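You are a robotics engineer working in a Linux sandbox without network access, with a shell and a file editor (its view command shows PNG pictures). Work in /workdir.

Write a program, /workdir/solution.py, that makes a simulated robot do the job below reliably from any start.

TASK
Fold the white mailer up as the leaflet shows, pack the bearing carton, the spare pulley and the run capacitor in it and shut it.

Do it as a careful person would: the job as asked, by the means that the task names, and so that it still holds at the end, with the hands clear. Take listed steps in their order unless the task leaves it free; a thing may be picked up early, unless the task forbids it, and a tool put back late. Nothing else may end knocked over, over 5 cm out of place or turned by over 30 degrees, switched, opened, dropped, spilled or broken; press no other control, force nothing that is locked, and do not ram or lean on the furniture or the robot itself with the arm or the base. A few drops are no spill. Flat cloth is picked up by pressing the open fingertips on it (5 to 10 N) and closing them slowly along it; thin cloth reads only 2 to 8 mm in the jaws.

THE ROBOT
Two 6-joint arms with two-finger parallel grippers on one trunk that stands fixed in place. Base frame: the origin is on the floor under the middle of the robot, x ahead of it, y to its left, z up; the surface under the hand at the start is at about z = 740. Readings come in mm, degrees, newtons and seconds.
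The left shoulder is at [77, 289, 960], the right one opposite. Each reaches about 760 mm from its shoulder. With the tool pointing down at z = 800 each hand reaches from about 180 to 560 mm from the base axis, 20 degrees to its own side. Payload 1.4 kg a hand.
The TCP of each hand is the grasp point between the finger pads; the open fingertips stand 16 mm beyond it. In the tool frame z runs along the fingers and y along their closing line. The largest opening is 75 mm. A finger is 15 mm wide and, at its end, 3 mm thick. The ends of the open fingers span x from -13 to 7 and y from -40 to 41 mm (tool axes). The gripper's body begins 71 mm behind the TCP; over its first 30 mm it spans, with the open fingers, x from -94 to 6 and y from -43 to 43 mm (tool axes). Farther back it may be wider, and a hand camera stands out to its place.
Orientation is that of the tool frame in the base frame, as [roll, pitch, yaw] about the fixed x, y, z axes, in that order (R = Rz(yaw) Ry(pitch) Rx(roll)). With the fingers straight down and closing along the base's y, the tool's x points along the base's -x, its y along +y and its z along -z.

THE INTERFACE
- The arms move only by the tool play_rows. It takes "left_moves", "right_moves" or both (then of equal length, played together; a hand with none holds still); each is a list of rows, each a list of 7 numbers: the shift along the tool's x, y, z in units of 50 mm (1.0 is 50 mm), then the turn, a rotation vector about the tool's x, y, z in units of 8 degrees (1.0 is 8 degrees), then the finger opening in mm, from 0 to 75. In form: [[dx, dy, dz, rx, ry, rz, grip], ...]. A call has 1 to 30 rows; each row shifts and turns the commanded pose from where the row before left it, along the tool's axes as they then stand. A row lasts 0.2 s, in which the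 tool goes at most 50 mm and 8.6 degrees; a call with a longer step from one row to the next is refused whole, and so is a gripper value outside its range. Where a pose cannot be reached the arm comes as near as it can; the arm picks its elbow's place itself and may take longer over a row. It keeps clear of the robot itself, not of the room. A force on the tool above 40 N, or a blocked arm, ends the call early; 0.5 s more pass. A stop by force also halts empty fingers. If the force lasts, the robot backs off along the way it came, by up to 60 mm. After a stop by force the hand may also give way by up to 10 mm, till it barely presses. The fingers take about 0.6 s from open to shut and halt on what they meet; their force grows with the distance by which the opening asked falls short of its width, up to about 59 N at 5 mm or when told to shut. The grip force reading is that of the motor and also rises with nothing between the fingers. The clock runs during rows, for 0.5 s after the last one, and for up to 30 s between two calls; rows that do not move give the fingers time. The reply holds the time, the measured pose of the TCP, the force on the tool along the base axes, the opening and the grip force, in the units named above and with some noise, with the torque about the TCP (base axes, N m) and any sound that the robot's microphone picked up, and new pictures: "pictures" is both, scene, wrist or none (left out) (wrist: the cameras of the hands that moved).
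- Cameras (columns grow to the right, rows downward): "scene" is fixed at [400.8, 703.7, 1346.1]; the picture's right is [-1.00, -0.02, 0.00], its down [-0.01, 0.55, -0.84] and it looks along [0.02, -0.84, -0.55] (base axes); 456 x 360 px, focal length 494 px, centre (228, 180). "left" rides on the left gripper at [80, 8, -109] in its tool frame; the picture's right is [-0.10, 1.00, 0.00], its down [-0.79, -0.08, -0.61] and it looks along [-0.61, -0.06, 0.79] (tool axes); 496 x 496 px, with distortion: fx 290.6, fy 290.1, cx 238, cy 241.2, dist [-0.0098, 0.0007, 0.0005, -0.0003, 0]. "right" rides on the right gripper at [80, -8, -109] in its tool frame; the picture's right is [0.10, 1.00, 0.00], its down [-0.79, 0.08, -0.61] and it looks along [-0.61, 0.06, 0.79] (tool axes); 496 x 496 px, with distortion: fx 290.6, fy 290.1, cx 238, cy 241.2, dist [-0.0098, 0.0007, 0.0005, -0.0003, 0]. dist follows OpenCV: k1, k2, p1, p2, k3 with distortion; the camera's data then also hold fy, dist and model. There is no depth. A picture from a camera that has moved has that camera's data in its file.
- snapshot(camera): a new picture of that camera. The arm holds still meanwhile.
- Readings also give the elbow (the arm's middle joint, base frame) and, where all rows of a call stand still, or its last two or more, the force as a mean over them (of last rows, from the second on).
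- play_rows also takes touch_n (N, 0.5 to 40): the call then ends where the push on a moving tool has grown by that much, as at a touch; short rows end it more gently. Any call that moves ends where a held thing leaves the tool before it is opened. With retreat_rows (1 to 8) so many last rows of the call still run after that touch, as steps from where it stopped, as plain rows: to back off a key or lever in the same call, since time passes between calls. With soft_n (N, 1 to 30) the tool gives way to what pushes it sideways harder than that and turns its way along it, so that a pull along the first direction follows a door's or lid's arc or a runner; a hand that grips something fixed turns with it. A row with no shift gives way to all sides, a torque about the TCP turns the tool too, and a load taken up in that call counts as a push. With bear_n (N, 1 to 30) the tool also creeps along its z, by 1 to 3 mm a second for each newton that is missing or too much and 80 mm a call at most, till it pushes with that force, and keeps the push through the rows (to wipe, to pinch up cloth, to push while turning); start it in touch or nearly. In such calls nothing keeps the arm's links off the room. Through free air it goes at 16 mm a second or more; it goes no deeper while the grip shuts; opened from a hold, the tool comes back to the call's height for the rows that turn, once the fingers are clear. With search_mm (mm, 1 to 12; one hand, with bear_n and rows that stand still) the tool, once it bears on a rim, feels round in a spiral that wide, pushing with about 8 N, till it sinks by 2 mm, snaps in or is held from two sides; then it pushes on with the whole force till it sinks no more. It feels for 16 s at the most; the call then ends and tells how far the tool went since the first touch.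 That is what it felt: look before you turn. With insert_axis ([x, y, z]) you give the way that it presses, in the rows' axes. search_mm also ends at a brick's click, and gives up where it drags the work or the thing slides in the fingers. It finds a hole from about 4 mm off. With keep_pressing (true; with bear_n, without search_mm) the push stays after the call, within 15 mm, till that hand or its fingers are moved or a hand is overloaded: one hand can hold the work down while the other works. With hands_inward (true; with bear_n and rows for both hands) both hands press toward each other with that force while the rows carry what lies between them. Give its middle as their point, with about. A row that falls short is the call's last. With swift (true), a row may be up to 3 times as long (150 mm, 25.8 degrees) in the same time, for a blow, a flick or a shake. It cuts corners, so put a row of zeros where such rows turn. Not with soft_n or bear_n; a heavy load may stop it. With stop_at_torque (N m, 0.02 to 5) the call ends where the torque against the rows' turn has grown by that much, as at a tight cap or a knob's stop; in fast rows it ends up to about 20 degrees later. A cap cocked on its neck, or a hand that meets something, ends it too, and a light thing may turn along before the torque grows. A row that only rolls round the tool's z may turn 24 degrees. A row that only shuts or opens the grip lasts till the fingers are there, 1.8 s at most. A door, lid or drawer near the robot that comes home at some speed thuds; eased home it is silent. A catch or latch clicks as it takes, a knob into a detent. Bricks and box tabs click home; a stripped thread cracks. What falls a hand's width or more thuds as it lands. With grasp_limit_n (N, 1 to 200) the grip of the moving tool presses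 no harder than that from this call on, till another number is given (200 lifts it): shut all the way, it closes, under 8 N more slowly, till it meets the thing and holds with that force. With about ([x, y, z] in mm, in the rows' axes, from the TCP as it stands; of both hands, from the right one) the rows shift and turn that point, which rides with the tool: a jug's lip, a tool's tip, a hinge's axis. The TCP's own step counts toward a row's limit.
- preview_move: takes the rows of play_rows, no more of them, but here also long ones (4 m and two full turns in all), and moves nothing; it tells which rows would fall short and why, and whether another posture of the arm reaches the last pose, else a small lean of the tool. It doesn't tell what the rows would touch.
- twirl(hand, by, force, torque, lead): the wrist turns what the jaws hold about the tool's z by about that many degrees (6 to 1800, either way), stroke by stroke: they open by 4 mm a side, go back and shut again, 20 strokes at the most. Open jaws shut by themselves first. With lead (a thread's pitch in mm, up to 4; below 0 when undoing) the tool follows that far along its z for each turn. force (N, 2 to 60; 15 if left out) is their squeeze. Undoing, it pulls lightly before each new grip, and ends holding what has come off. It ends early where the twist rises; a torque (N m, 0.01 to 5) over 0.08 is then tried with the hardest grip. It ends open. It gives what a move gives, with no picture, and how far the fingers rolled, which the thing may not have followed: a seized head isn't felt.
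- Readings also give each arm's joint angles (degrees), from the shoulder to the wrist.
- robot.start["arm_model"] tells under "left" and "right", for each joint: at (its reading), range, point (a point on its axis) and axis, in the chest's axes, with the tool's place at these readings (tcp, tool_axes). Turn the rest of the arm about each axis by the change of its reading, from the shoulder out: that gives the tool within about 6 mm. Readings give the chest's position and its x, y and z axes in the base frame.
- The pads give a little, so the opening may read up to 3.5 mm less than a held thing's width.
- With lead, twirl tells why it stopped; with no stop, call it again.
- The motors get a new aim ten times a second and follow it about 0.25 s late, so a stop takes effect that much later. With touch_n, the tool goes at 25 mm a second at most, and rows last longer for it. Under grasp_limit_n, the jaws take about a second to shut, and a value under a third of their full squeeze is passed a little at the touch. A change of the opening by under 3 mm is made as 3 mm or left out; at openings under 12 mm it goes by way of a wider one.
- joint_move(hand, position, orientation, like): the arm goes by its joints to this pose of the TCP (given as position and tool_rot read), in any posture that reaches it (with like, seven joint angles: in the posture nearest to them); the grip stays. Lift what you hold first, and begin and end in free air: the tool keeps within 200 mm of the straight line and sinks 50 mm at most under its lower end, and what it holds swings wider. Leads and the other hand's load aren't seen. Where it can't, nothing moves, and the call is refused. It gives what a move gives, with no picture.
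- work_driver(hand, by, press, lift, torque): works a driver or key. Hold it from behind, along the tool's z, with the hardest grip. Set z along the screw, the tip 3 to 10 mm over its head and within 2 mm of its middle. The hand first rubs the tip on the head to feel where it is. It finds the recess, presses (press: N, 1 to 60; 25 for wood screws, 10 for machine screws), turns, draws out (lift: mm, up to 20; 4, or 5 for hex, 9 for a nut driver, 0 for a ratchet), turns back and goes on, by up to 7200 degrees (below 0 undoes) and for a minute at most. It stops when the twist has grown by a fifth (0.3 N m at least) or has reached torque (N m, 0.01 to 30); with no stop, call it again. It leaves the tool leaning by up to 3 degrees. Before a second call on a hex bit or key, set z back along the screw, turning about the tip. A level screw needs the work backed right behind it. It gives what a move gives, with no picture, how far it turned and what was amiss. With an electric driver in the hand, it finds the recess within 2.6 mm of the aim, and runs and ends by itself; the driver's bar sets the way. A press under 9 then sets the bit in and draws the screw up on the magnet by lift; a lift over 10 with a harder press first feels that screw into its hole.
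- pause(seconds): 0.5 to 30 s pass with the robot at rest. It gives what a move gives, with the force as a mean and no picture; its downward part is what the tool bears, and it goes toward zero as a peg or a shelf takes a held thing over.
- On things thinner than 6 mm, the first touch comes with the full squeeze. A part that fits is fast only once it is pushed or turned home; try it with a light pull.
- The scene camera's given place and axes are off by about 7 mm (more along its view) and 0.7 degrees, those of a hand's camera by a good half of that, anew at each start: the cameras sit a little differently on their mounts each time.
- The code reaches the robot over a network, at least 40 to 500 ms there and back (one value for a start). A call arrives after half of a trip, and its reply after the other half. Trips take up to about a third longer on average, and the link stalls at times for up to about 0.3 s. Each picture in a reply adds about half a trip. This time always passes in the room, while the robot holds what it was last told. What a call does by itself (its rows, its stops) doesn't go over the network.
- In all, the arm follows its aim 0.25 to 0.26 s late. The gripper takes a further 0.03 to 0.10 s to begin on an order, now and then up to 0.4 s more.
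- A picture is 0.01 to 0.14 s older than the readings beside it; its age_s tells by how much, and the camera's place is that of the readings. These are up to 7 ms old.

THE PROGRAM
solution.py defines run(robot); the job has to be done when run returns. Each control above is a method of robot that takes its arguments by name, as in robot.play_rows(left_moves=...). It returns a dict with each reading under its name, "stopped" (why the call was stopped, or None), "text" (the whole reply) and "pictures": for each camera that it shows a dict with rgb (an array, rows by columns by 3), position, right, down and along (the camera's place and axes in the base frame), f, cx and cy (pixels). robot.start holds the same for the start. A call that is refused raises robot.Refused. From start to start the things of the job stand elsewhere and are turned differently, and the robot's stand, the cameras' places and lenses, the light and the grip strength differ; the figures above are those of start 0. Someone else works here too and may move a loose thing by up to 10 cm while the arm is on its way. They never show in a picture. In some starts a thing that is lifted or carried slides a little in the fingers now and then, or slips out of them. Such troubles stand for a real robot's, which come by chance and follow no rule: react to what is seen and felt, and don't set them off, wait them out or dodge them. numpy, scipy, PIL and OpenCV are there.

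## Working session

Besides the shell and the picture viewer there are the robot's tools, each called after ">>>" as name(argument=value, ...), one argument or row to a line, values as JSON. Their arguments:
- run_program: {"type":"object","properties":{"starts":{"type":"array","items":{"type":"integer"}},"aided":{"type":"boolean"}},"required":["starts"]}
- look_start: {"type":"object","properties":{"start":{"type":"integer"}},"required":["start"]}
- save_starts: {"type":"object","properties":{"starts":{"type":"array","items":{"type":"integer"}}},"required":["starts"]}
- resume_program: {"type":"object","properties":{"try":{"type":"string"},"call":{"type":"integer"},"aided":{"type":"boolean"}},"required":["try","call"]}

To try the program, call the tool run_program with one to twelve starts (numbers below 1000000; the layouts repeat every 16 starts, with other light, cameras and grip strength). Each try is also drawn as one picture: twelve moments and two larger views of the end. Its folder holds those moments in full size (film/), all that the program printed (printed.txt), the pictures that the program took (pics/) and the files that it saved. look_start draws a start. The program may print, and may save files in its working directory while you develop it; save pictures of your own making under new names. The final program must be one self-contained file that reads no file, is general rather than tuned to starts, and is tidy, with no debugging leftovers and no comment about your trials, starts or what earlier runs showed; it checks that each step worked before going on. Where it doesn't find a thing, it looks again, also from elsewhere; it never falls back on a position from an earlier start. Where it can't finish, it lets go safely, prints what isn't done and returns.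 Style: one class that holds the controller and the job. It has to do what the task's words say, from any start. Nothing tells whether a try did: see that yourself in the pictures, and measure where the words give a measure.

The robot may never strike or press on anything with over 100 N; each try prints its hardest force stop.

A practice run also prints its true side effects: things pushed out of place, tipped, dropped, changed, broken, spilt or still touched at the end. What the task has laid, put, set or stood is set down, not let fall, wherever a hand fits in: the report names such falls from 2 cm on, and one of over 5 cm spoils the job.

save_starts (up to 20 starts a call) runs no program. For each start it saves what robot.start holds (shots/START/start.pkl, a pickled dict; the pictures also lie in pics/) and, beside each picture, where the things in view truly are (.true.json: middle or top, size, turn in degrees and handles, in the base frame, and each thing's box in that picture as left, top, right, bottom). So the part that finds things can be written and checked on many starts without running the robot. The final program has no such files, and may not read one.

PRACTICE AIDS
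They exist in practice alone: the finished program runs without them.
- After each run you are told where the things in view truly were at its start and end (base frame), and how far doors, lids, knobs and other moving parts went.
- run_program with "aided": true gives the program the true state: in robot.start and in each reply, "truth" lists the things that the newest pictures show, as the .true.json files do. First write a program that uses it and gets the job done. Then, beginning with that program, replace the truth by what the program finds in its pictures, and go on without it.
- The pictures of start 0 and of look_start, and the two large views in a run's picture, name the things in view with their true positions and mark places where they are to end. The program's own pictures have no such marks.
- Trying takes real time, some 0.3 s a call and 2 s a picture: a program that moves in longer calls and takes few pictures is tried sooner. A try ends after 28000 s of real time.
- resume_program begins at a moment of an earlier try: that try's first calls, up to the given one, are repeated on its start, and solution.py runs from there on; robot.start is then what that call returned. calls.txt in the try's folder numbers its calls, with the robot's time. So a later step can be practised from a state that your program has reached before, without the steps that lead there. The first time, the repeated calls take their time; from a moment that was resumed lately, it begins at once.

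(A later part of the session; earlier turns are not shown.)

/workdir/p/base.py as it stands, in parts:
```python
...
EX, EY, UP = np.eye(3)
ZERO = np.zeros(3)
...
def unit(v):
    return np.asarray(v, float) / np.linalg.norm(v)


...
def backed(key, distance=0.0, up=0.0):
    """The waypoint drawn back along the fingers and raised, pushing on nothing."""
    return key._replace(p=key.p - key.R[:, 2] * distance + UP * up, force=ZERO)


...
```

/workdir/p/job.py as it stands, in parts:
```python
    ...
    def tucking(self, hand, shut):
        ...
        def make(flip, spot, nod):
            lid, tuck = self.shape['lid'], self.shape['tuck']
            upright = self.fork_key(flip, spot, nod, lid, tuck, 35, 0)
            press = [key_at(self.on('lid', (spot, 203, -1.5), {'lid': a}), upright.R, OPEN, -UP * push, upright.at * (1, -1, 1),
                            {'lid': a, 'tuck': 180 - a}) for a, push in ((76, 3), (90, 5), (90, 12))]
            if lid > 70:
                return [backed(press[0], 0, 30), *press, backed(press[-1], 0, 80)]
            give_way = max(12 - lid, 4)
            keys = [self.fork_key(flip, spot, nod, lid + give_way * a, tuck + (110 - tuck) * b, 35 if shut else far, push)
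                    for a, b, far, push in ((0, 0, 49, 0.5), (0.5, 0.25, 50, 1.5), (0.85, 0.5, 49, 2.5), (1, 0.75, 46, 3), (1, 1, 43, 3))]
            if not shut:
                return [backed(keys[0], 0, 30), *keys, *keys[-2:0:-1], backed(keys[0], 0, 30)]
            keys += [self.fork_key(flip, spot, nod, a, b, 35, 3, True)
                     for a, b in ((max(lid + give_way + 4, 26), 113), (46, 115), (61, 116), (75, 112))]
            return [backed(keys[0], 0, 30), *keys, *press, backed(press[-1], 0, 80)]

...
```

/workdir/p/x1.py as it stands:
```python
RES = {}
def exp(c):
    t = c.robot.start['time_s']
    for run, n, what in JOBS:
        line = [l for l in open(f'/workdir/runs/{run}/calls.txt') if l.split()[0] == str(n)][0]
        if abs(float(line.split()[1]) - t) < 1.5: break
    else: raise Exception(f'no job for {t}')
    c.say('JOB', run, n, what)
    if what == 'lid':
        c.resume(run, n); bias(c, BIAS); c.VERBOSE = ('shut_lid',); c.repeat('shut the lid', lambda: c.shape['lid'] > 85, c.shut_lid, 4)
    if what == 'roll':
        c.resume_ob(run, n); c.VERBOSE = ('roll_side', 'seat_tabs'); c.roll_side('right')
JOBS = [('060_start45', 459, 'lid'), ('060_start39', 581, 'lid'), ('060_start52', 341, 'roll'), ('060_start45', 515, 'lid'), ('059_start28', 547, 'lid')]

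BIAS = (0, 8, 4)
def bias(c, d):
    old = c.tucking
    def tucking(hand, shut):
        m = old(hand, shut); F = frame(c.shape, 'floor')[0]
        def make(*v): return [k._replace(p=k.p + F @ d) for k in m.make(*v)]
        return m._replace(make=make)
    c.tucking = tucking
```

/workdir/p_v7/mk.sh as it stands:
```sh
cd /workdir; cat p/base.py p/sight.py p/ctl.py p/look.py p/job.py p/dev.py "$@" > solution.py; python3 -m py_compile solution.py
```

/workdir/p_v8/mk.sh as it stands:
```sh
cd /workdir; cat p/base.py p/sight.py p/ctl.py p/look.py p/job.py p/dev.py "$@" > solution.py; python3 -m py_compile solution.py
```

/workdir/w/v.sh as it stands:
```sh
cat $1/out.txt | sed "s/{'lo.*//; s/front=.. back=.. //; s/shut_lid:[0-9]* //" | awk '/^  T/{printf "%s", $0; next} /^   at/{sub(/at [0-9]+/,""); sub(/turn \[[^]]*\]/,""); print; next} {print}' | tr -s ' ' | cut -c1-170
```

>>> resume_program(
  try="060_start45",
  call=459,
  aided=true,
)

```text
start 45: the program ran to its end; ended at 1296 s after 131 calls; force stops 0; side effects: none; picture: runs/068_start45/film.png
truly, at the start (base frame, mm): white mailer middle [397.0, -221.0, 741.0], turned -166.0 degrees; bearing carton middle [508.0, 82.0, 749.0], turned 50.0 degrees; white mailer inside top [398.0, -225.0, 743.0], turned -166.0 degrees; spare pulley middle [631.0, 51.0, 749.0], turned 122.0 degrees; run capacitor middle [579.0, 144.0, 750.0], turned -42.0 degrees; white mailer right outer wall middle [275.0, -250.0, 741.0], turned to -0.0 degrees (shut 90.0, open 0.0); white mailer right front ear middle [263.0, -161.0, 741.0], turned to -0.0 degrees (shut 90.0, open 0.0); white mailer front wall middle [376.0, -133.0, 741.0], turned to 0.0 degrees (shut 90.0, open 0.0); white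 mailer right wall top middle [241.0, -258.0, 741.0], turned to 0.0 degrees (shut 90.0, open 0.0); white mailer right back ear middle [305.0, -335.0, 741.0], turned to 0.0 degrees (shut 90.0, open 0.0); white mailer back wall middle [418.0, -309.0, 741.0], turned to -0.0 degrees (shut 90.0, open 0.0); white mailer right inner wall middle [208.0, -266.0, 741.0], turned to 0.0 degrees (shut 90.0, open 0.0); white mailer left outer wall middle [518.0, -191.0, 741.0], turned to -0.0 degrees (shut 90.0, open 0.0); white mailer left front ear middle [489.0, -107.0, 741.0], turned to -0.0 degrees (shut 90.0, open 0.0); white mailer right lid wing middle [337.0, -421.0, 741.0], turned to 0.0 degrees (shut 90.0, open 0.0); white mailer lid middle [439.0, -395.0, 741.0], turned to -0.0 degrees (shut 90.0, open 0.0)
truly, at the end (base frame, mm): white mailer middle [405.0, -145.0, 741.0], turned -96.0 degrees; bearing carton middle [391.0, -102.0, 752.0], turned 87.0 degrees; white mailer inside top [409.0, -146.0, 743.0], turned -96.0 degrees; spare pulley middle [422.0, -164.0, 752.0], turned 27.0 degrees; run capacitor middle [382.0, -175.0, 763.0], turned -94.0 degrees; white mailer tuck flap middle [440.0, -149.0, 939.0], turned to 42.7 degrees (shut 90.0, open 0.0); white mailer lid middle [461.0, -151.0, 862.0], turned to 1.6 degrees (shut 90.0, open 0.0); white mailer right lid wing middle [429.0, -230.0, 862.0], turned to 91.3 degrees (shut 90.0, open 0.0); white mailer left lid wing middle [447.0, -67.0, 862.0], turned to 90.4 degrees (shut 90.0, open 0.0); white mailer right wall top middle [395.0, -235.0, 804.0], turned to 93.1 degrees (shut 90.0, open 0.0); white mailer left wall top middle [415.0, -55.0, 804.0], turned to 90.5 degrees (shut 90.0, open 0.0); white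 mailer back wall middle [464.0, -152.0, 773.0], turned to 90.5 degrees (shut 90.0, open 0.0); white mailer right inner wall middle [396.0, -231.0, 773.0], turned to 86.2 degrees (shut 90.0, open 0.0); white mailer right outer wall middle [395.0, -238.0, 773.0], turned to 89.6 degrees (shut 90.0, open 0.0); white mailer left inner wall middle [415.0, -59.0, 773.0], turned to 88.9 degrees (shut 90.0, open 0.0); white mailer front wall middle [346.0, -139.0, 773.0], turned to 89.5 degrees (shut 90.0, open 0.0)
truly, parts that move: white mailer right outer wall turns from 90 (shut) to 0 (open) degrees: -0 at the start, -0 to 89.6 on the way, 89.6 at the end; white mailer right front ear turns from 90 (shut) to 0 (open) degrees: -0 at the start, -0 to 89.5 on the way, 89.5 at the end; white mailer front wall turns from 90 (shut) to 0 (open) degrees: 0 at the start, 0 to 89.5 on the way, 89.5 at the end; white mailer right wall top turns from 90 (shut) to 0 (open) degrees: 0 at the start, 0 to 93.2 on the way, 93.1 at the end; white mailer right back ear turns from 90 (shut) to 0 (open) degrees: 0 at the start, 0 to 89.5 on the way, 89.5 at the end; white mailer back wall turns from 90 (shut) to 0 (open) degrees: -0 at the start, -0 to 90.6 on the way, 90.5 at the end; white mailer right inner wall turns from 90 (shut) to 0 (open) degrees: 0 at the start, 0 to 86.2 on the way, 86.2 at the end; white mailer left outer wall turns from 90 (shut) to 0 (open) degrees: -0 at the start, -0 to 89.6 on the way, 89.6 at the end
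```

```bash
cd /workdir && sh w/v.sh runs/068* | tail -n +7 | head -50; sed -i 's/^BIAS = .*/BIAS = (0, 8, 4)/' p/x1.py; sh p/mk.sh p/x1.py
```

```text
# 481 l 5 [ 407 -139 -97] tuck=34 lw=90 rw=91 g[2]
== 481 shut the lid (72s)
 plan r <locals> q7 gap24 1 [ 0. -17.]
# 491 r 5 [ 407 -139 -97] tuck=34 lw=90 rw=91 
 T 495 [ 407 -139 -97] back=90 tuck=34 [ 5.2 90.6 205.7] [ 6.3 15.6 207.9] F [-1. 0.1 -0.4] gap 75.0
 T 498 [ 407 -139 -97] tuck=34 {'ro': 0, 'front': 0, 'back': 0} [ 7.5 62.2 184.8] [ 8.8 -12.7 187.9] F [-0.3 0.8 0.7] gap 75.0
 T 501 [ 407 -139 -97] lid=3 tuck=34 {'ro': 0, 'front': 0, 'back': 0} [ 9.8 53.7 164.8] [ 10.9 -21.3 167.1] F [0. 0.6 0.1] gap 75.0
 T 504 [ 407 -139 -97] tuck=40 {'ro': 0, 'front': 0, 'back': 0} [ 10.2 58.4 153.2] [ 10.7 -16.6 153.4] F [ 1. -1.1 2.4] gap 75.0
 T 507 [ 407 -139 -96] lid=-5 tuck=50 {'ro': 0, 'front': 0, 'back': 0} [ 10.5 73. 151.5] [ 10.5 -2. 149.2] F [ 0.6 -2.1 3.3] gap 75.0
 T 510 [ 407 -139 -97] tuck=45 {'ro': 0, 'front': 0, 'back': 0} [ 10.6 63.1 152.3] [ 10.8 -11.9 151.3] F [-0.9 0.4 1.3] gap 75.0
 T 513 [ 407 -139 -96] lid=3 tuck=40 {'ro': 0, 'front': 0, 'back': 0} [ 11.5 53.1 161.5] [ 12.2 -21.8 164. ] F [ 0.4 -1.9 -1. ] gap 75.0
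 T 516 [ 407 -139 -96] tuck=40 {'ro': 0, 'front': 0, 'back': 0} [ 8. 61.9 186.8] [ 9.3 -13. 189.7] F [ 0.3 -0.9 -0.3] gap 75.0
 T 519 [ 407 -139 -96] tuck=40 [ 4.4 93.4 237.7] [ 5.7 18.4 239. ] F [ 0.7 -0.5 0.2] gap 75.0
# 528 r 5 [ 407 -139 -96] tuck=40 lw=90 rw=91 
== 528 shut the lid (173s)
 plan r <locals> q7 gap24 1 [ -2. -16.]
# 531 r 2 [ 407 -139 -96] tuck=40 lw=90 rw=91 
 T 534 [ 407 -139 -96] tuck=40 {'ro': 0, 'front': 0, 'back': 0} [ 3.1 86.3 203.5] [ 4.5 11.3 205.8] F [-0.3 1.1 1. ] gap 75.0
 T 537 [ 407 -139 -96] tuck=40 {'ro': 0, 'front': 0, 'back': 0} [ 5. 58.4 182. ] [ 6.3 -16.5 185.2] F [-0.1 0.5 -0.7] gap 75.0
 T 540 [ 407 -139 -96] lid=4 tuck=40 {'ro': 0, 'front': 0, 'back': 0} [ 6.9 52. 163.2] [ 8.2 -23. 164.8] F [-0.1 1.2 -0.2] gap 75.0
 T 543 [ 407 -139 -96] tuck=44 {'ro': 0, 'front': 0, 'back': 0} [ 7.5 56.7 153.1] [ 7.9 -18.3 153.3] F [ 0.8 -0. 1.4] gap 75.0
 T 546 [ 407 -139 -96] lid=-3 tuck=57 {'ro': 0, 'front': 0, 'back': 0} [ 7.7 66.8 147.6] [ 7.5 -8.2 146.5] F [ 1.4 -0.6 3.6] gap 75.0
 T 549 [ 407 -139 -96] tuck=51 {'ro': 0, 'front': 0, 'back': 0} [ 8.3 57.4 147.1] [ 8.5 -17.6 147.7] F [-0.9 0.1 0.3] gap 75.0
 T 552 [ 407 -139 -96] lid=4 tuck=43 {'ro': 0, 'front': 0, 'back': 0} [ 8.8 51.7 158. ] [ 9.5 -23.3 160. ] F [ 0.4 0.8 -1.4] gap 75.0
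 T 555 [ 407 -139 -96] tuck=43 {'ro': 0, 'front': 0, 'back': 0} [ 5.2 58.4 184.1] [ 6.6 -16.5 186.5] F [ 0.4 -0.6 0.2] gap 75.0
 T 558 [ 407 -139 -96] back=90 tuck=43 [ 1.9 89.5 235.7] [ 3.2 14.6 237.3] F [-0.1 -0.7 -1. ] gap 75.0
# 560 r 2 [ 407 -139 -96] tuck=43 lw=90 rw=91 
== 560 shut the lid (212s)
 plan r <locals> q7 gap24 1 [ 4. -15.]
 T 564 [ 407 -139 -96] tuck=43 {'ro': 0, 'front': 0, 'back': 0} [ 8.9 84.4 202.3] [ 10. 9.4 204.5] F [-0.4 -0. 0.7] gap 75.0
 T 567 [ 407 -139 -96] tuck=43 {'ro': 0, 'front': 0, 'back': 0} [ 11.6 59.1 180.3] [ 12.9 -15.8 183.3] F [-0.4 0.5 0.2] gap 75.0
 T 570 [ 407 -139 -96] lid=3 tuck=43 {'ro': 0, 'front': 0, 'back': 0} [ 13. 52.3 161.9] [ 14. -22.7 163.8] F [ 0.5 0.4 -0.3] gap 75.0
 T 573 [ 407 -139 -96] tuck=44 {'ro': 0, 'front': 0, 'back': 0} [ 14. 56.1 149.9] [ 14.7 -18.9 150.5] F [-0.4 0.4 0.9] gap 75.0
 T 576 [ 407 -139 -96] lid=-3 tuck=55 {'ro': 0, 'front': 0, 'back': 0} [ 14.5 66.1 146.7] [ 14.8 -8.9 146. ] F [ 0.4 -1. 2.5] gap 75.0
 T 579 [ 407 -139 -96] tuck=50 {'ro': 0, 'front': 0, 'back': 0} [ 14.7 58.6 146.7] [ 15.1 -16.4 147. ] F [-0. 0.3 0.5] gap 75.0
 T 582 [ 407 -139 -96] lid=4 tuck=43 {'ro': 0, 'front': 0, 'back': 0} [ 14.8 51.9 158.4] [ 15.3 -23.1 160.3] F [ 0.2 1.1 -0.1] gap 75.0
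 T 585 [ 407 -139 -96] tuck=43 {'ro': 0, 'front': 0, 'back': 0} [ 12.4 58.7 181.9] [ 13.7 -16.3 184.6] F [ 0.4 -2.5 -1. ] gap 75.0
 T 588 [ 407 -139 -96] tuck=43 {'ro': 0, 'front': 0, 'back': 0} [ 8.4 85.9 234.2] [ 9.4 11. 235.7] F [ 0.1 2.5 -0.1] gap 75.0
# 590 r 2 [ 407 -139 -96] tuck=43 lw=90 rw=91 
STUCK could not shut the lid: it does not stay
END 590 246s, in calls 193s
```

```bash
cd /workdir && python3 - <<'E'
s=open('p/job.py').read()
s=s.replace("""((0, 0, 49, 0.5), (0.5, 0.25, 50, 1.5), (0.85, 0.5, 49, 2.5), (1, 0.75, 46, 3), (1, 1, 43, 3))]
            if not shut:
                return [backed(keys[0], 0, 30), *keys, *keys[-2:0:-1], backed(keys[0], 0, 30)]
""","""((0, 0, 46, 0.5), (0.5, 0.25, 46, 1.5), (0.85, 0.5, 46, 2.5), (1, 0.75, 44, 3), (1, 1, 42, 3))]
            hover = keys[0]._replace(p=keys[0].p - unit(keys[0].force) * 28 + UP * 5, force=ZERO)
            if not shut:
                return [hover, *keys, *keys[-2:0:-1], hover]
""")
s=s.replace("return [backed(keys[0], 0, 30), *keys, *press, backed(press[-1], 0, 80)]","return [hover, *keys, *press, backed(press[-1], 0, 80)]")
open('p/job.py','w').write(s)
E
sed -i 's/^BIAS = .*/BIAS = (0, -8, 3)/' p/x1.py; sed -i 's/\[k._replace(p=k.p + F @ d) for k in m.make(\*v)\]/&/' p/x1.py; sh p/mk.sh p/x1.py; sed -i 's/s\/{.lo.\*\/\//s\/ {.*}\/\//' w/v.sh; cat w/v.sh
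```

```text
cat $1/out.txt | sed "s/ {.*}//; s/front=.. back=.. //; s/shut_lid:[0-9]* //" | awk '/^  T/{printf "%s", $0; next} /^   at/{sub(/at [0-9]+/,""); sub(/turn \[[^]]*\]/,""); print; next} {print}' | tr -s ' ' | cut -c1-170
```

>>> resume_program(
  try="060_start45",
  call=459,
  aided=true,
)

```text
start 45: the program ran to its end; ended at 1279 s after 110 calls; force stops 0; side effects: none; picture: runs/069_start45/film.png
truly, at the start (base frame, mm): white mailer middle [397.0, -221.0, 741.0], turned -166.0 degrees; bearing carton middle [508.0, 82.0, 749.0], turned 50.0 degrees; white mailer inside top [398.0, -225.0, 743.0], turned -166.0 degrees; spare pulley middle [631.0, 51.0, 749.0], turned 122.0 degrees; run capacitor middle [579.0, 144.0, 750.0], turned -42.0 degrees; white mailer right outer wall middle [275.0, -250.0, 741.0], turned to -0.0 degrees (shut 90.0, open 0.0); white mailer right front ear middle [263.0, -161.0, 741.0], turned to -0.0 degrees (shut 90.0, open 0.0); white mailer front wall middle [376.0, -133.0, 741.0], turned to 0.0 degrees (shut 90.0, open 0.0); white mailer right wall top middle [241.0, -258.0, 741.0], turned to 0.0 degrees (shut 90.0, open 0.0); white mailer right back ear middle [305.0, -335.0, 741.0], turned to 0.0 degrees (shut 90.0, open 0.0); white mailer back wall middle [418.0, -309.0, 741.0], turned to -0.0 degrees (shut 90.0, open 0.0); white mailer right inner wall middle [208.0, -266.0, 741.0], turned to 0.0 degrees (shut 90.0, open 0.0); white mailer left outer wall middle [518.0, -191.0, 741.0], turned to -0.0 degrees (shut 90.0, open 0.0); white mailer left front ear middle [489.0, -107.0, 741.0], turned to -0.0 degrees (shut 90.0, open 0.0); white mailer right lid wing middle [337.0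, -421.0, 741.0], turned to 0.0 degrees (shut 90.0, open 0.0); white mailer lid middle [439.0, -395.0, 741.0], turned to -0.0 degrees (shut 90.0, open 0.0)
truly, at the end (base frame, mm): white mailer right wall top middle [362.0, -234.0, 804.0], turned to 93.1 degrees (shut 90.0, open 0.0); white mailer right lid wing middle [364.0, -226.0, 779.0], turned to 91.2 degrees (shut 90.0, open 0.0); white mailer right outer wall middle [361.0, -238.0, 773.0], turned to 89.6 degrees (shut 90.0, open 0.0); white mailer right inner wall middle [363.0, -231.0, 773.0], turned to 86.2 degrees (shut 90.0, open 0.0); white mailer lid middle [377.0, -145.0, 802.0], turned to 91.0 degrees (shut 90.0, open 0.0); white mailer back wall middle [434.0, -155.0, 773.0], turned to 91.2 degrees (shut 90.0, open 0.0); white mailer tuck flap middle [321.0, -136.0, 772.0], turned to 88.6 degrees (shut 90.0, open 0.0); white mailer front wall middle [318.0, -136.0, 773.0], turned to 89.2 degrees (shut 90.0, open 0.0); white mailer left wall top middle [391.0, -56.0, 805.0], turned to 90.4 degrees (shut 90.0, open 0.0); white mailer left lid wing middle [391.0, -65.0, 779.0], turned to 90.3 degrees (shut 90.0, open 0.0); white mailer left inner wall middle [391.0, -60.0, 773.0], turned to 88.9 degrees (shut 90.0, open 0.0); white mailer left outer wall middle [392.0, -53.0, 773.0], turned to 89.6 degrees (shut 90.0, open 0.0); leaflet middle [662.0, -463.0, 883.0], turned -134.0 degrees
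truly, parts that move: white mailer right outer wall turns from 90 (shut) to 0 (open) degrees: -0 at the start, -0 to 89.6 on the way, 89.6 at the end; white mailer right front ear turns from 90 (shut) to 0 (open) degrees: -0 at the start, -0 to 89.5 on the way, 89.5 at the end; white mailer front wall turns from 90 (shut) to 0 (open) degrees: 0 at the start, 0 to 89.6 on the way, 89.2 at the end; white mailer right wall top turns from 90 (shut) to 0 (open) degrees: 0 at the start, 0 to 93.2 on the way, 93.1 at the end; white mailer right back ear turns from 90 (shut) to 0 (open) degrees: 0 at the start, 0 to 0 on the way, 0 at the end; white mailer back wall turns from 90 (shut) to 0 (open) degrees: -0 at the start, -0 to 91.2 on the way, 91.2 at the end; white mailer right inner wall turns from 90 (shut) to 0 (open) degrees: 0 at the start, 0 to 86.2 on the way, 86.2 at the end; white mailer left outer wall turns from 90 (shut) to 0 (open) degrees: -0 at the start, -0 to 89.6 on the way, 89.6 at the end
```

```bash
cd /workdir && sh w/v.sh runs/069* | tail -n +7 | head -50; sed -i 's/^BIAS = .*/BIAS = (0, 8, -3)/' p/x1.py; sh p/mk.sh p/x1.py
```

```text
# 481 l 5 [ 404 -139 -97] tuck=34 lw=90 rw=91 g[2]
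== 481 shut the lid (66s)
 plan r <locals> q7 gap27 1 [ 1. -20.]
# 492 r 5 [ 404 -139 -97] tuck=34 lw=90 rw=91 
 T 496 [ 404 -139 -97] lid=4 tuck=45 [ 7. 95.1 211.1] [ 8.2 20.2 213. ] F [0.7 0.1 0.4] gap 75.0
 T 499 [ 404 -139 -97] lid=10 tuck=57 [ 7.3 70.3 195.1] [ 8.3 -4.6 197.5] F [0. 2.4 0.7] gap 75.0
 T 502 [ 404 -139 -97] lid=15 tuck=72 [ 7.9 57.4 177.6] [ 8.7 -17.6 179.9] F [0.5 0.1 2.7] gap 75.0
 T 505 [ 404 -139 -97] lid=16 tuck=88 [ 8.8 57. 165. ] [ 9.4 -18. 166.6] F [ 0.7 -0.4 3.3] gap 75.0
 T 508 [ 404 -139 -97] lid=16 tuck=107 [ 10.1 64.4 153.1] [ 10.2 -10.6 154.7] F [ 0.9 -1.2 3.7] gap 75.0
 T 511 [ 404 -139 -97] lid=15 tuck=96 [ 8.6 59.6 160.8] [ 8.8 -15.4 162.2] F [-0.5 -0.1 2.5] gap 75.0
 T 514 [ 404 -139 -97] lid=14 tuck=77 [ 8.1 58.6 175.4] [ 8.6 -16.4 177.4] F [ 0.4 -0.8 0.7] gap 75.0
 T 517 [ 404 -139 -97] lid=8 tuck=63 [ 7.2 68.2 194.1] [ 8.3 -6.7 196.8] F [ 0.2 0. -0.9] gap 75.0
 T 520 [ 404 -139 -97] lid=5 tuck=55 [ 4.4 118.2 234. ] [ 5.4 43.3 235.7] F [ 0.2 -0.4 0.3] gap 75.0
# 522 r 2 [ 404 -139 -97] lid=5 tuck=55 lw=90 rw=91 
== 522 shut the lid (137s)
 plan r <locals> q8 gap-2 -1 [ 1. -21.]
 T 527 [ 404 -139 -97] lid=6 tuck=69 [ 7.2 5.4 194.3] [ 6.2 80.4 192.4] F [-0. 0.1 2.5] gap 75.0
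 T 530 [ 404 -139 -97] lid=11 tuck=78 [ 7.2 -5. 183.2] [ 5.9 69.9 181. ] F [ 0.5 -0.9 0.9] gap 75.0
 T 533 [ 404 -139 -97] lid=14 tuck=90 [ 7.7 -9.3 172.2] [ 6.3 65.7 170.3] F [-1. 2.3 3.2] gap 75.0
 T 536 [ 404 -139 -97] lid=14 tuck=100 [ 8.6 -7.9 165.1] [ 7.4 67.1 163.8] F [0. 0. 2.9] gap 75.0
 T 539 [ 404 -139 -97] lid=14 tuck=109 [ 9. -4.6 159.7] [ 8.3 70.4 158.9] F [ 1.2 -0.9 3.6] gap 75.0
 T 542 [ 401 -138 -97] lid=17 tuck=125 [ 8.4 -10.1 144.6] [ 7.6 30.4 140.7] F [0.8 1.1 4.2] gap 40.7
 T 545 [ 401 -138 -97] lid=41 tuck=124 [ 8.8 -37.1 113.2] [ 8.2 2.5 122.9] F [0.2 0.2 5.8] gap 40.7
 T 548 [ 401 -138 -97] lid=61 tuck=122 [ 9.2 -50.2 83.2] [ 8.6 -14.2 102.2] F [-0.5 1.8 2.4] gap 40.7
 T 551 [ 400 -138 -97] lid=73 tuck=121 [ 9.6 -54.1 61. ] [ 9.2 -23. 87.3] F [0.5 1.1 1.3] gap 40.7
 T 554 [ 387 -136 -99] lid=72 tuck=102 [ 7.8 -93.3 83.5] [ 6.6 -18.4 86.3] F [-0.8 0.3 3.9] gap 75.0
 T 557 [ 387 -136 -99] lid=91 tuck=88 [ 8.3 -96.3 65. ] [ 7.3 -21.3 67.2] F [ 0.9 -0.5 5.4] gap 75.0
 T 560 [ 387 -136 -99] lid=91 tuck=88 [ 9.7 -98.1 64. ] [ 8.8 -23.1 66.3] F [-0. 0.1 14.1] gap 75.0
 T 563 [ 378 -139 -100] lid=91 tuck=89 [ 8.8 -107.3 143.3] [ 7.8 -32.3 141.3] F [ 0.6 1.7 -0.4] gap 75.0
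# 569 r 4 [ 378 -139 -100] lid=91 tuck=89 lw=90 rw=91 
END 569 219s, in calls 171s
```

>>> resume_program(
  try="060_start45",
  call=459,
  aided=true,
)

```text
start 45: the program ran to its end; ended at 1280 s after 108 calls; force stops 0; side effects: none; picture: runs/070_start45/film.png
truly, at the start (base frame, mm): white mailer middle [397.0, -221.0, 741.0], turned -166.0 degrees; bearing carton middle [508.0, 82.0, 749.0], turned 50.0 degrees; white mailer inside top [398.0, -225.0, 743.0], turned -166.0 degrees; spare pulley middle [631.0, 51.0, 749.0], turned 122.0 degrees; run capacitor middle [579.0, 144.0, 750.0], turned -42.0 degrees; white mailer right outer wall middle [275.0, -250.0, 741.0], turned to -0.0 degrees (shut 90.0, open 0.0); white mailer right front ear middle [263.0, -161.0, 741.0], turned to -0.0 degrees (shut 90.0, open 0.0); white mailer front wall middle [376.0, -133.0, 741.0], turned to 0.0 degrees (shut 90.0, open 0.0); white mailer right wall top middle [241.0, -258.0, 741.0], turned to 0.0 degrees (shut 90.0, open 0.0); white mailer right back ear middle [305.0, -335.0, 741.0], turned to 0.0 degrees (shut 90.0, open 0.0); white mailer back wall middle [418.0, -309.0, 741.0], turned to -0.0 degrees (shut 90.0, open 0.0); white mailer right inner wall middle [208.0, -266.0, 741.0], turned to 0.0 degrees (shut 90.0, open 0.0); white mailer left outer wall middle [518.0, -191.0, 741.0], turned to -0.0 degrees (shut 90.0, open 0.0); white mailer left front ear middle [489.0, -107.0, 741.0], turned to -0.0 degrees (shut 90.0, open 0.0); white mailer right lid wing middle [337.0, -421.0, 741.0], turned to 0.0 degrees (shut 90.0, open 0.0); white mailer lid middle [439.0, -395.0, 741.0], turned to -0.0 degrees (shut 90.0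, open 0.0)
truly, at the end (base frame, mm): white mailer middle [381.0, -145.0, 741.0], turned -100.0 degrees; white mailer lid middle [381.0, -145.0, 802.0], turned to 90.9 degrees (shut 90.0, open 0.0); white mailer right wall top middle [365.0, -234.0, 804.0], turned to 93.0 degrees (shut 90.0, open 0.0); white mailer right lid wing middle [367.0, -225.0, 779.0], turned to 91.2 degrees (shut 90.0, open 0.0); white mailer right inner wall middle [366.0, -230.0, 773.0], turned to 86.3 degrees (shut 90.0, open 0.0); white mailer tuck flap middle [325.0, -135.0, 772.0], turned to 88.7 degrees (shut 90.0, open 0.0); white mailer front wall middle [322.0, -135.0, 773.0], turned to 89.2 degrees (shut 90.0, open 0.0); white mailer left wall top middle [396.0, -56.0, 805.0], turned to 90.2 degrees (shut 90.0, open 0.0); white mailer right outer wall middle [364.0, -237.0, 773.0], turned to 89.6 degrees (shut 90.0, open 0.0); white mailer back wall middle [438.0, -155.0, 773.0], turned to 91.2 degrees (shut 90.0, open 0.0); white mailer left lid wing middle [395.0, -64.0, 779.0], turned to 90.3 degrees (shut 90.0, open 0.0); white mailer left inner wall middle [395.0, -60.0, 773.0], turned to 89.1 degrees (shut 90.0, open 0.0); white mailer left outer wall middle [397.0, -53.0, 773.0], turned to 89.6 degrees (shut 90.0, open 0.0); white mailer left front ear middle [363.0, -51.0, 772.0], turned to 89.5 degrees (shut 90.0, open 0.0); leaflet middle [662.0, -463.0, 883.0], turned -134.0 degrees
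truly, parts that move: white mailer right outer wall turns from 90 (shut) to 0 (open) degrees: -0 at the start, -0 to 89.6 on the way, 89.6 at the end; white mailer right front ear turns from 90 (shut) to 0 (open) degrees: -0 at the start, -0 to 89.5 on the way, 89.5 at the end; white mailer front wall turns from 90 (shut) to 0 (open) degrees: 0 at the start, 0 to 89.6 on the way, 89.2 at the end; white mailer right wall top turns from 90 (shut) to 0 (open) degrees: 0 at the start, 0 to 93.2 on the way, 93 at the end; white mailer right back ear turns from 90 (shut) to 0 (open) degrees: 0 at the start, 0 to 0 on the way, 0 at the end; white mailer back wall turns from 90 (shut) to 0 (open) degrees: -0 at the start, -0 to 91.2 on the way, 91.2 at the end; white mailer right inner wall turns from 90 (shut) to 0 (open) degrees: 0 at the start, 0 to 86.3 on the way, 86.3 at the end; white mailer left outer wall turns from 90 (shut) to 0 (open) degrees: -0 at the start, -0 to 89.6 on the way, 89.6 at the end
```

```bash
cd /workdir && sh w/v.sh runs/070* | tail -n +7 | head -50; sh w/v.sh runs/062* | head -50
```

```text
# 481 l 5 [ 404 -139 -97] tuck=34 lw=90 rw=91 g[2]
== 481 shut the lid (72s)
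 plan r <locals> q7 gap17 1 [ 0. -23.]
# 492 r 5 [ 404 -139 -97] tuck=34 lw=90 rw=91 
 T 496 [ 404 -138 -97] lid=3 tuck=40 [ 7.1 110.8 203.5] [ 8.2 35.8 205.4] F [ 0.7 -0.3 0.2] gap 75.0
 T 499 [ 404 -138 -97] lid=11 tuck=53 [ 6.4 86.5 190.3] [ 7.9 11.6 192.2] F [0. 2.4 1.3] gap 75.0
 T 502 [ 404 -139 -97] lid=18 tuck=71 [ 7. 69.4 173. ] [ 8.2 -5.5 176.1] F [ 0. -0.1 3.2] gap 75.0
 T 505 [ 404 -139 -97] lid=23 tuck=88 [ 7.5 63.6 159.8] [ 8.4 -11.2 163.9] F [ 0.9 -1. 6.1] gap 75.0
 T 508 [ 404 -139 -97] lid=23 tuck=115 [ 8.1 69.1 149.7] [ 8.9 -5.7 154. ] F [ 2.3 -3. 5.2] gap 75.0
 T 511 [ 404 -139 -97] lid=22 tuck=105 [ 7.7 66.8 154.2] [ 8.6 -8.1 158. ] F [ 0.9 -1.4 3.5] gap 75.0
 T 514 [ 404 -138 -97] lid=19 tuck=84 [ 7.1 68.9 167.1] [ 8.3 -6. 170.4] F [0.3 0.3 1.6] gap 75.0
 T 517 [ 404 -138 -97] lid=11 tuck=62 [ 6.2 82.6 186.1] [ 7.6 7.7 189.2] F [ 0.1 -0.2 -1.1] gap 75.0
 T 520 [ 404 -138 -97] lid=10 tuck=60 [ 4.4 134. 225.9] [ 5.6 59.1 227.4] F [ 0.4 -3.1 -0.6] gap 75.0
# 522 r 2 [ 404 -138 -97] lid=10 tuck=60 lw=90 rw=91 
== 522 shut the lid (147s)
 plan r <locals> q11 gap-4 -1 [ -1. -22.]
 T 527 [ 404 -139 -97] lid=13 tuck=76 [ 6.4 6.1 182.1] [ 5.6 81.1 179.5] F [ 0.2 -0.2 3.7] gap 75.0
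 T 530 [ 404 -138 -97] lid=18 tuck=88 [ 7. -1.9 172.9] [ 6.1 73. 169.9] F [ 0.3 -0.6 4.2] gap 75.0
 T 533 [ 404 -138 -97] lid=21 tuck=99 [ 7.6 -5.4 165. ] [ 6.9 69.5 161.3] F [-0.4 -2.2 5.3] gap 75.0
 T 536 [ 404 -139 -97] lid=23 tuck=110 [ 8.6 -5.1 159.4] [ 8.2 69.8 155.8] F [-0.9 0.4 6.3] gap 75.0
 T 539 [ 404 -138 -97] lid=24 tuck=118 [ 8.5 -4.2 156.4] [ 8.1 70.7 152.7] F [ 1. -1.8 6.5] gap 75.0
 T 542 [ 401 -138 -97] lid=18 tuck=136 [ 7.4 -7.4 132.4] [ 6.8 34.3 127.1] F [ 0.4 -0.5 2.4] gap 42.0
 T 545 [ 399 -137 -97] lid=36 tuck=141 [ 7.5 -24.2 103.4] [ 7. 15.7 113.5] F [ 0.5 -0.1 4.9] gap 41.2
 T 548 [ 399 -137 -97] lid=53 tuck=142 [ 7.5 -31.4 79.3] [ 7.2 4. 99.5] F [-1.4 1.5 2.9] gap 40.7
 T 551 [ 399 -137 -97] lid=69 tuck=141 [ 7.6 -34.3 58. ] [ 7.6 -4.1 85.4] F [ 1. -0.1 3.8] gap 40.7
 T 554 [ 395 -136 -97] lid=74 tuck=101 [ 6. -73.6 76.4] [ 5.5 1.3 80.4] F [0.5 1.8 2.7] gap 75.0
 T 557 [ 395 -136 -97] lid=88 tuck=91 [ 6.1 -74.4 66. ] [ 5.3 0.5 70.1] F [ 0.9 0.5 10.5] gap 75.0
 T 560 [ 395 -136 -97] lid=91 tuck=88 [ 7.5 -76.2 62.5] [ 7.2 -1.3 66.5] F [ 1.8 -1.2 18.4] gap 75.0
 T 563 [ 382 -139 -100] lid=91 tuck=89 [ 7. -93.1 133.3] [ 5.8 -18.1 131.5] F [-0.5 1.2 -0.1] gap 75.0
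# 567 r 3 [ 382 -139 -100] lid=91 tuck=89 lw=90 rw=91 
END 567 229s, in calls 182s
JOB 060_start52 341 roll
# 343 r 2 [366 211 -85] lfe=91 lbe=91 rfe=81 rbe=80 g[2]
 plan r rolling q9 gap2 -1 [33. 49. 47. 46.]
 T 349 roll_side:1722 [367 213 -84] lfe=91 lbe=90 lo=7 rbe=80 [210.1 33.9 -34.9] [210.1 33.9 -34.9] F [ 2. 1.1 -1.8] gap 0.0
 T 354 roll_side:1724 [365 212 -85] back=82 lfe=91 lbe=92 rfe=90 rbe=90 ro=90 rt=8 ri=6 [ 87.8 29.8 111.6] [ 87.8 29.8 111.6] F [2.3 0.2 1. ] gap 0.0
 T 357 roll_side:1728 [366 213 -85] back=82 lfe=91 lbe=91 rfe=100 rbe=101 ro=92 rt=48 ri=12 [68.3 31.7 85.4] [97.8 31.5 36.7] F [ 3.4 -0.6 3.8] gap 57.0
 T 360 roll_side:1728 [366 213 -85] back=82 lfe=91 lbe=91 rfe=99 rbe=97 ro=91 rt=79 ri=19 [54.3 31.6 67.6] [96.7 31.4 30.8] F [ 2.5 -0.2 2.6] gap 56.1
 T 364 roll_side:1728 [365 214 -85] back=89 lfe=91 lbe=92 rfe=89 rbe=89 ro=88 rt=79 ri=52 [67.6 29.4 54.2] [97.1 29.2 29.2] F [-1. 1.5 3.7] gap 38.7
 T 367 roll_side:1728 [365 214 -85] back=89 lfe=91 lbe=92 rfe=89 rbe=89 ro=88 rt=81 ri=50 [53. 25.9 45.1] [95.1 26.3 26. ] F [1.5 0.1 1.5] gap 46.2
 T 370 roll_side:1728 [364 214 -86] lfe=91 rfe=89 rbe=89 ro=89 rt=82 ri=72 [61.5 25.4 30.6] [92.5 25.7 25.1] F [ 0.9 -0.2 3.3] gap 31.5
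 T 373 roll_side:1728 [364 215 -86] lfe=91 rfe=89 rbe=90 ro=89 rt=84 ri=83 [71.3 27.6 21.8] [93.7 27.7 21.6] F [ 0.8 -1.1 2.3] gap 22.4
TXT 374 stopped in row 2 (right hand): the held thing left the tool; the commanded pose is now the measured one
 T 379 seat_tabs:1745 [364 213 -85] back=88 lfe=90 lbe=92 rfe=90 rbe=90 ro=90 rt=74 ri=106 [85.4 29.2 21. ] [94.9 29.2 21. ] F [-2.2 1.4 0.5] gap 9.5
 T 386 seat_tabs:1750 [365 213 -85] back=88 lfe=90 lbe=92 rfe=90 rbe=90 ro=90 rt=79 ri=101 [85.6 26.8 17.3] [94.8 26.8 17.3] F [-1. 0.2 9.7] gap 9.2
TXT 387 heard: click, click
 T 390 seat_tabs:1745 [364 212 -85] back=88 lfe=90 lbe=92 rfe=90 rbe=90 ro=90 rt=80 ri=99 [84.7 27.8 19.3] [100.1 27.9 19.5] F [-0.4 0.2 2.1] gap 15.4
 T 397 seat_tabs:1750 [365 211 -84] back=88 lfe=90 lbe=91 rfe=90 rbe=90 ro=90 rt=81 ri=100 [86.4 26.4 16.8] [95.6 26.4 16.8] F [-0.2 0.9 10.8] gap 9.2
TXT 399 stopped in row 7 (right hand): the arm was blocked; the commanded pose is now the measured one
 T 403 seat_tabs:1755 [383 202 -74] lfe=90 lbe=80 rfe=90 rbe=90 ro=90 rt=93 ri=87 [72.1 26.2 72.9] [72.1 26.2 72.9] F [-0.8 0.3 -0.1] gap 0.0
END 404 105s, in calls 103s
```

```bash
cd /workdir && cat w/t29.py; python3 w/t29.py 2>&1 | tail -64 | cut -c1-150
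```

```text
import re,glob
for f in sorted(glob.glob('/workdir/runs/05[89]*/out.txt')+glob.glob('/workdir/runs/060*/out.txt')):
    L=open(f).read().split('\n'); out=[]
    for i,l in enumerate(L):
        if 'rolling' in l and 'plan' in l:
            v=re.findall(r'-?\d+',l.split('rolling')[1]); r3=None; ev=''
            for m in L[i+1:]:
                if 'roll3' in m: r3=int(m.split()[1]); ang=re.findall(r'[lr][ti]=(\d+)',m)
                elif m.startswith('TXT') and r3: ev+=f" {int(m.split()[1])-r3}{'C'*m.count('click')}{'L'*('left the tool' in m)}{'B'*('blocked' in m)}{'F'*('force' in m)}"
                elif m.startswith(('#','==','TROUBLE','  plan')): break
            if r3: out.append(f"gap{v[1]} s{v[3]} p{v[6]} {'/'.join(ang)}:{ev}")
    if out: print(f.split('/')[-2],' | '.join(out[:3]))
058_start10 gap12 s29 p43 98/32: 3L 11CC | gap13 s3 p36 98/33: 3L 11CC
058_start11 gap11 s28 p40 87/47: 2L 12CC | gap11 s7 p34 93/12: | gap13 s6 p34 103/8:
058_start17 gap11 s31 p43 85/41: 8CC | gap11 s9 p38 99/22: 18CC
058_start25 gap11 s27 p40 98/37: 15CC | gap12 s-2 p28 100/24: 6CC
058_start3 gap12 s31 p42 95/38: 3CCL | gap11 s-3 p35 100/32: 3L 11CC
058_start30 gap12 s27 p41 91/36: 3L 18CC | gap11 s17 p35 99/26: 6CC 20 23 26
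058_start5 gap11 s32 p43 92/46: 2L 6L 15CC | gap3 s-2 p36 100/23: 6CC
058_start6 gap11 s31 p43 93/38: 8CC | gap13 s0 p28 99/23: 3CCL
058_start8 gap12 s29 p41 92/30: 8CC | gap11 s0 p28 99/22: 9CC
059_start11 gap11 s31 p42 84/41: 3L 4L 11CC | gap11 s9 p28 99/26: 15CC
059_start17 gap12 s30 p42 86/43: 8CC | gap12 s3 p38 99/24: 39CC
059_start20 gap8 s33 p44 98/36: 3CCL 13B | gap14 s0 p35 100/27: 3CCL
059_start22 gap11 s29 p41 96/42: 3L 4L 11CC | gap1 s-8 p35 98/22: 2L 11CC
059_start28 gap-1 s36 p44 94/35: 3CCL 13B | gap11 s0 p28 98/31: 3L 4L 5L 11CC
059_start31 gap1 s31 p45 86/48: 3L 11CC | gap14 s1 p32 98/26: 3CCL
059_start41 gap10 s33 p45 98/32: 3L 12CC | gap16 s4 p30 99/26: 8CC
059_start46 gap11 s31 p44 98/42: 3L 4L 11CC | gap11 s-1 p28 99/28: 9CC
060_start18 gap12 s29 p41 43/7: | gap12 s30 p41 43/8: | gap11 s31 p43 43/7:
060_start22 gap8 s34 p47 96/32: 3L 5CC 13B | gap8 s8 p41 98/33: 3CCL
060_start28 gap5 s30 p42 98/25: 8CC 10B | gap11 s2 p34 98/34: 8CC
060_start37 gap6 s24 p42 98/33: 3L 7CC | gap-1 s20 p34 99/31: 8CC
060_start39 gap11 s30 p43 95/35: 3L 11CC | gap-2 s4 p47 99/30: 10CC
060_start45 gap11 s29 p41 87/40: 3L 19CC | gap3 s-5 p35 98/30: 8CC
060_start47 gap5 s28 p45 95/31: 3L 4L 11CC 13B | gap12 s0 p28 98/31: 3L 11CC
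060_start52 gap2 s33 p46 74/67: 3L 21B | gap11 s31 p40 30/53:
060_start56 gap11 s28 p41 87/50: 2L 6L 14CC | gap11 s0 p28 98/30: 6CC
060_start57 gap13 s26 p40 94/36: 3L 12CC | gap19 s0 p28 99/32: 15CC
060_start60 gap1 s38 p48 99/31: 15CC 17B | gap12 s-3 p27 99/27: 9CC
060_start62 gap11 s30 p42 98/36: 3L 4CC | gap8 s-4 p27 98/34: 3CCL
```

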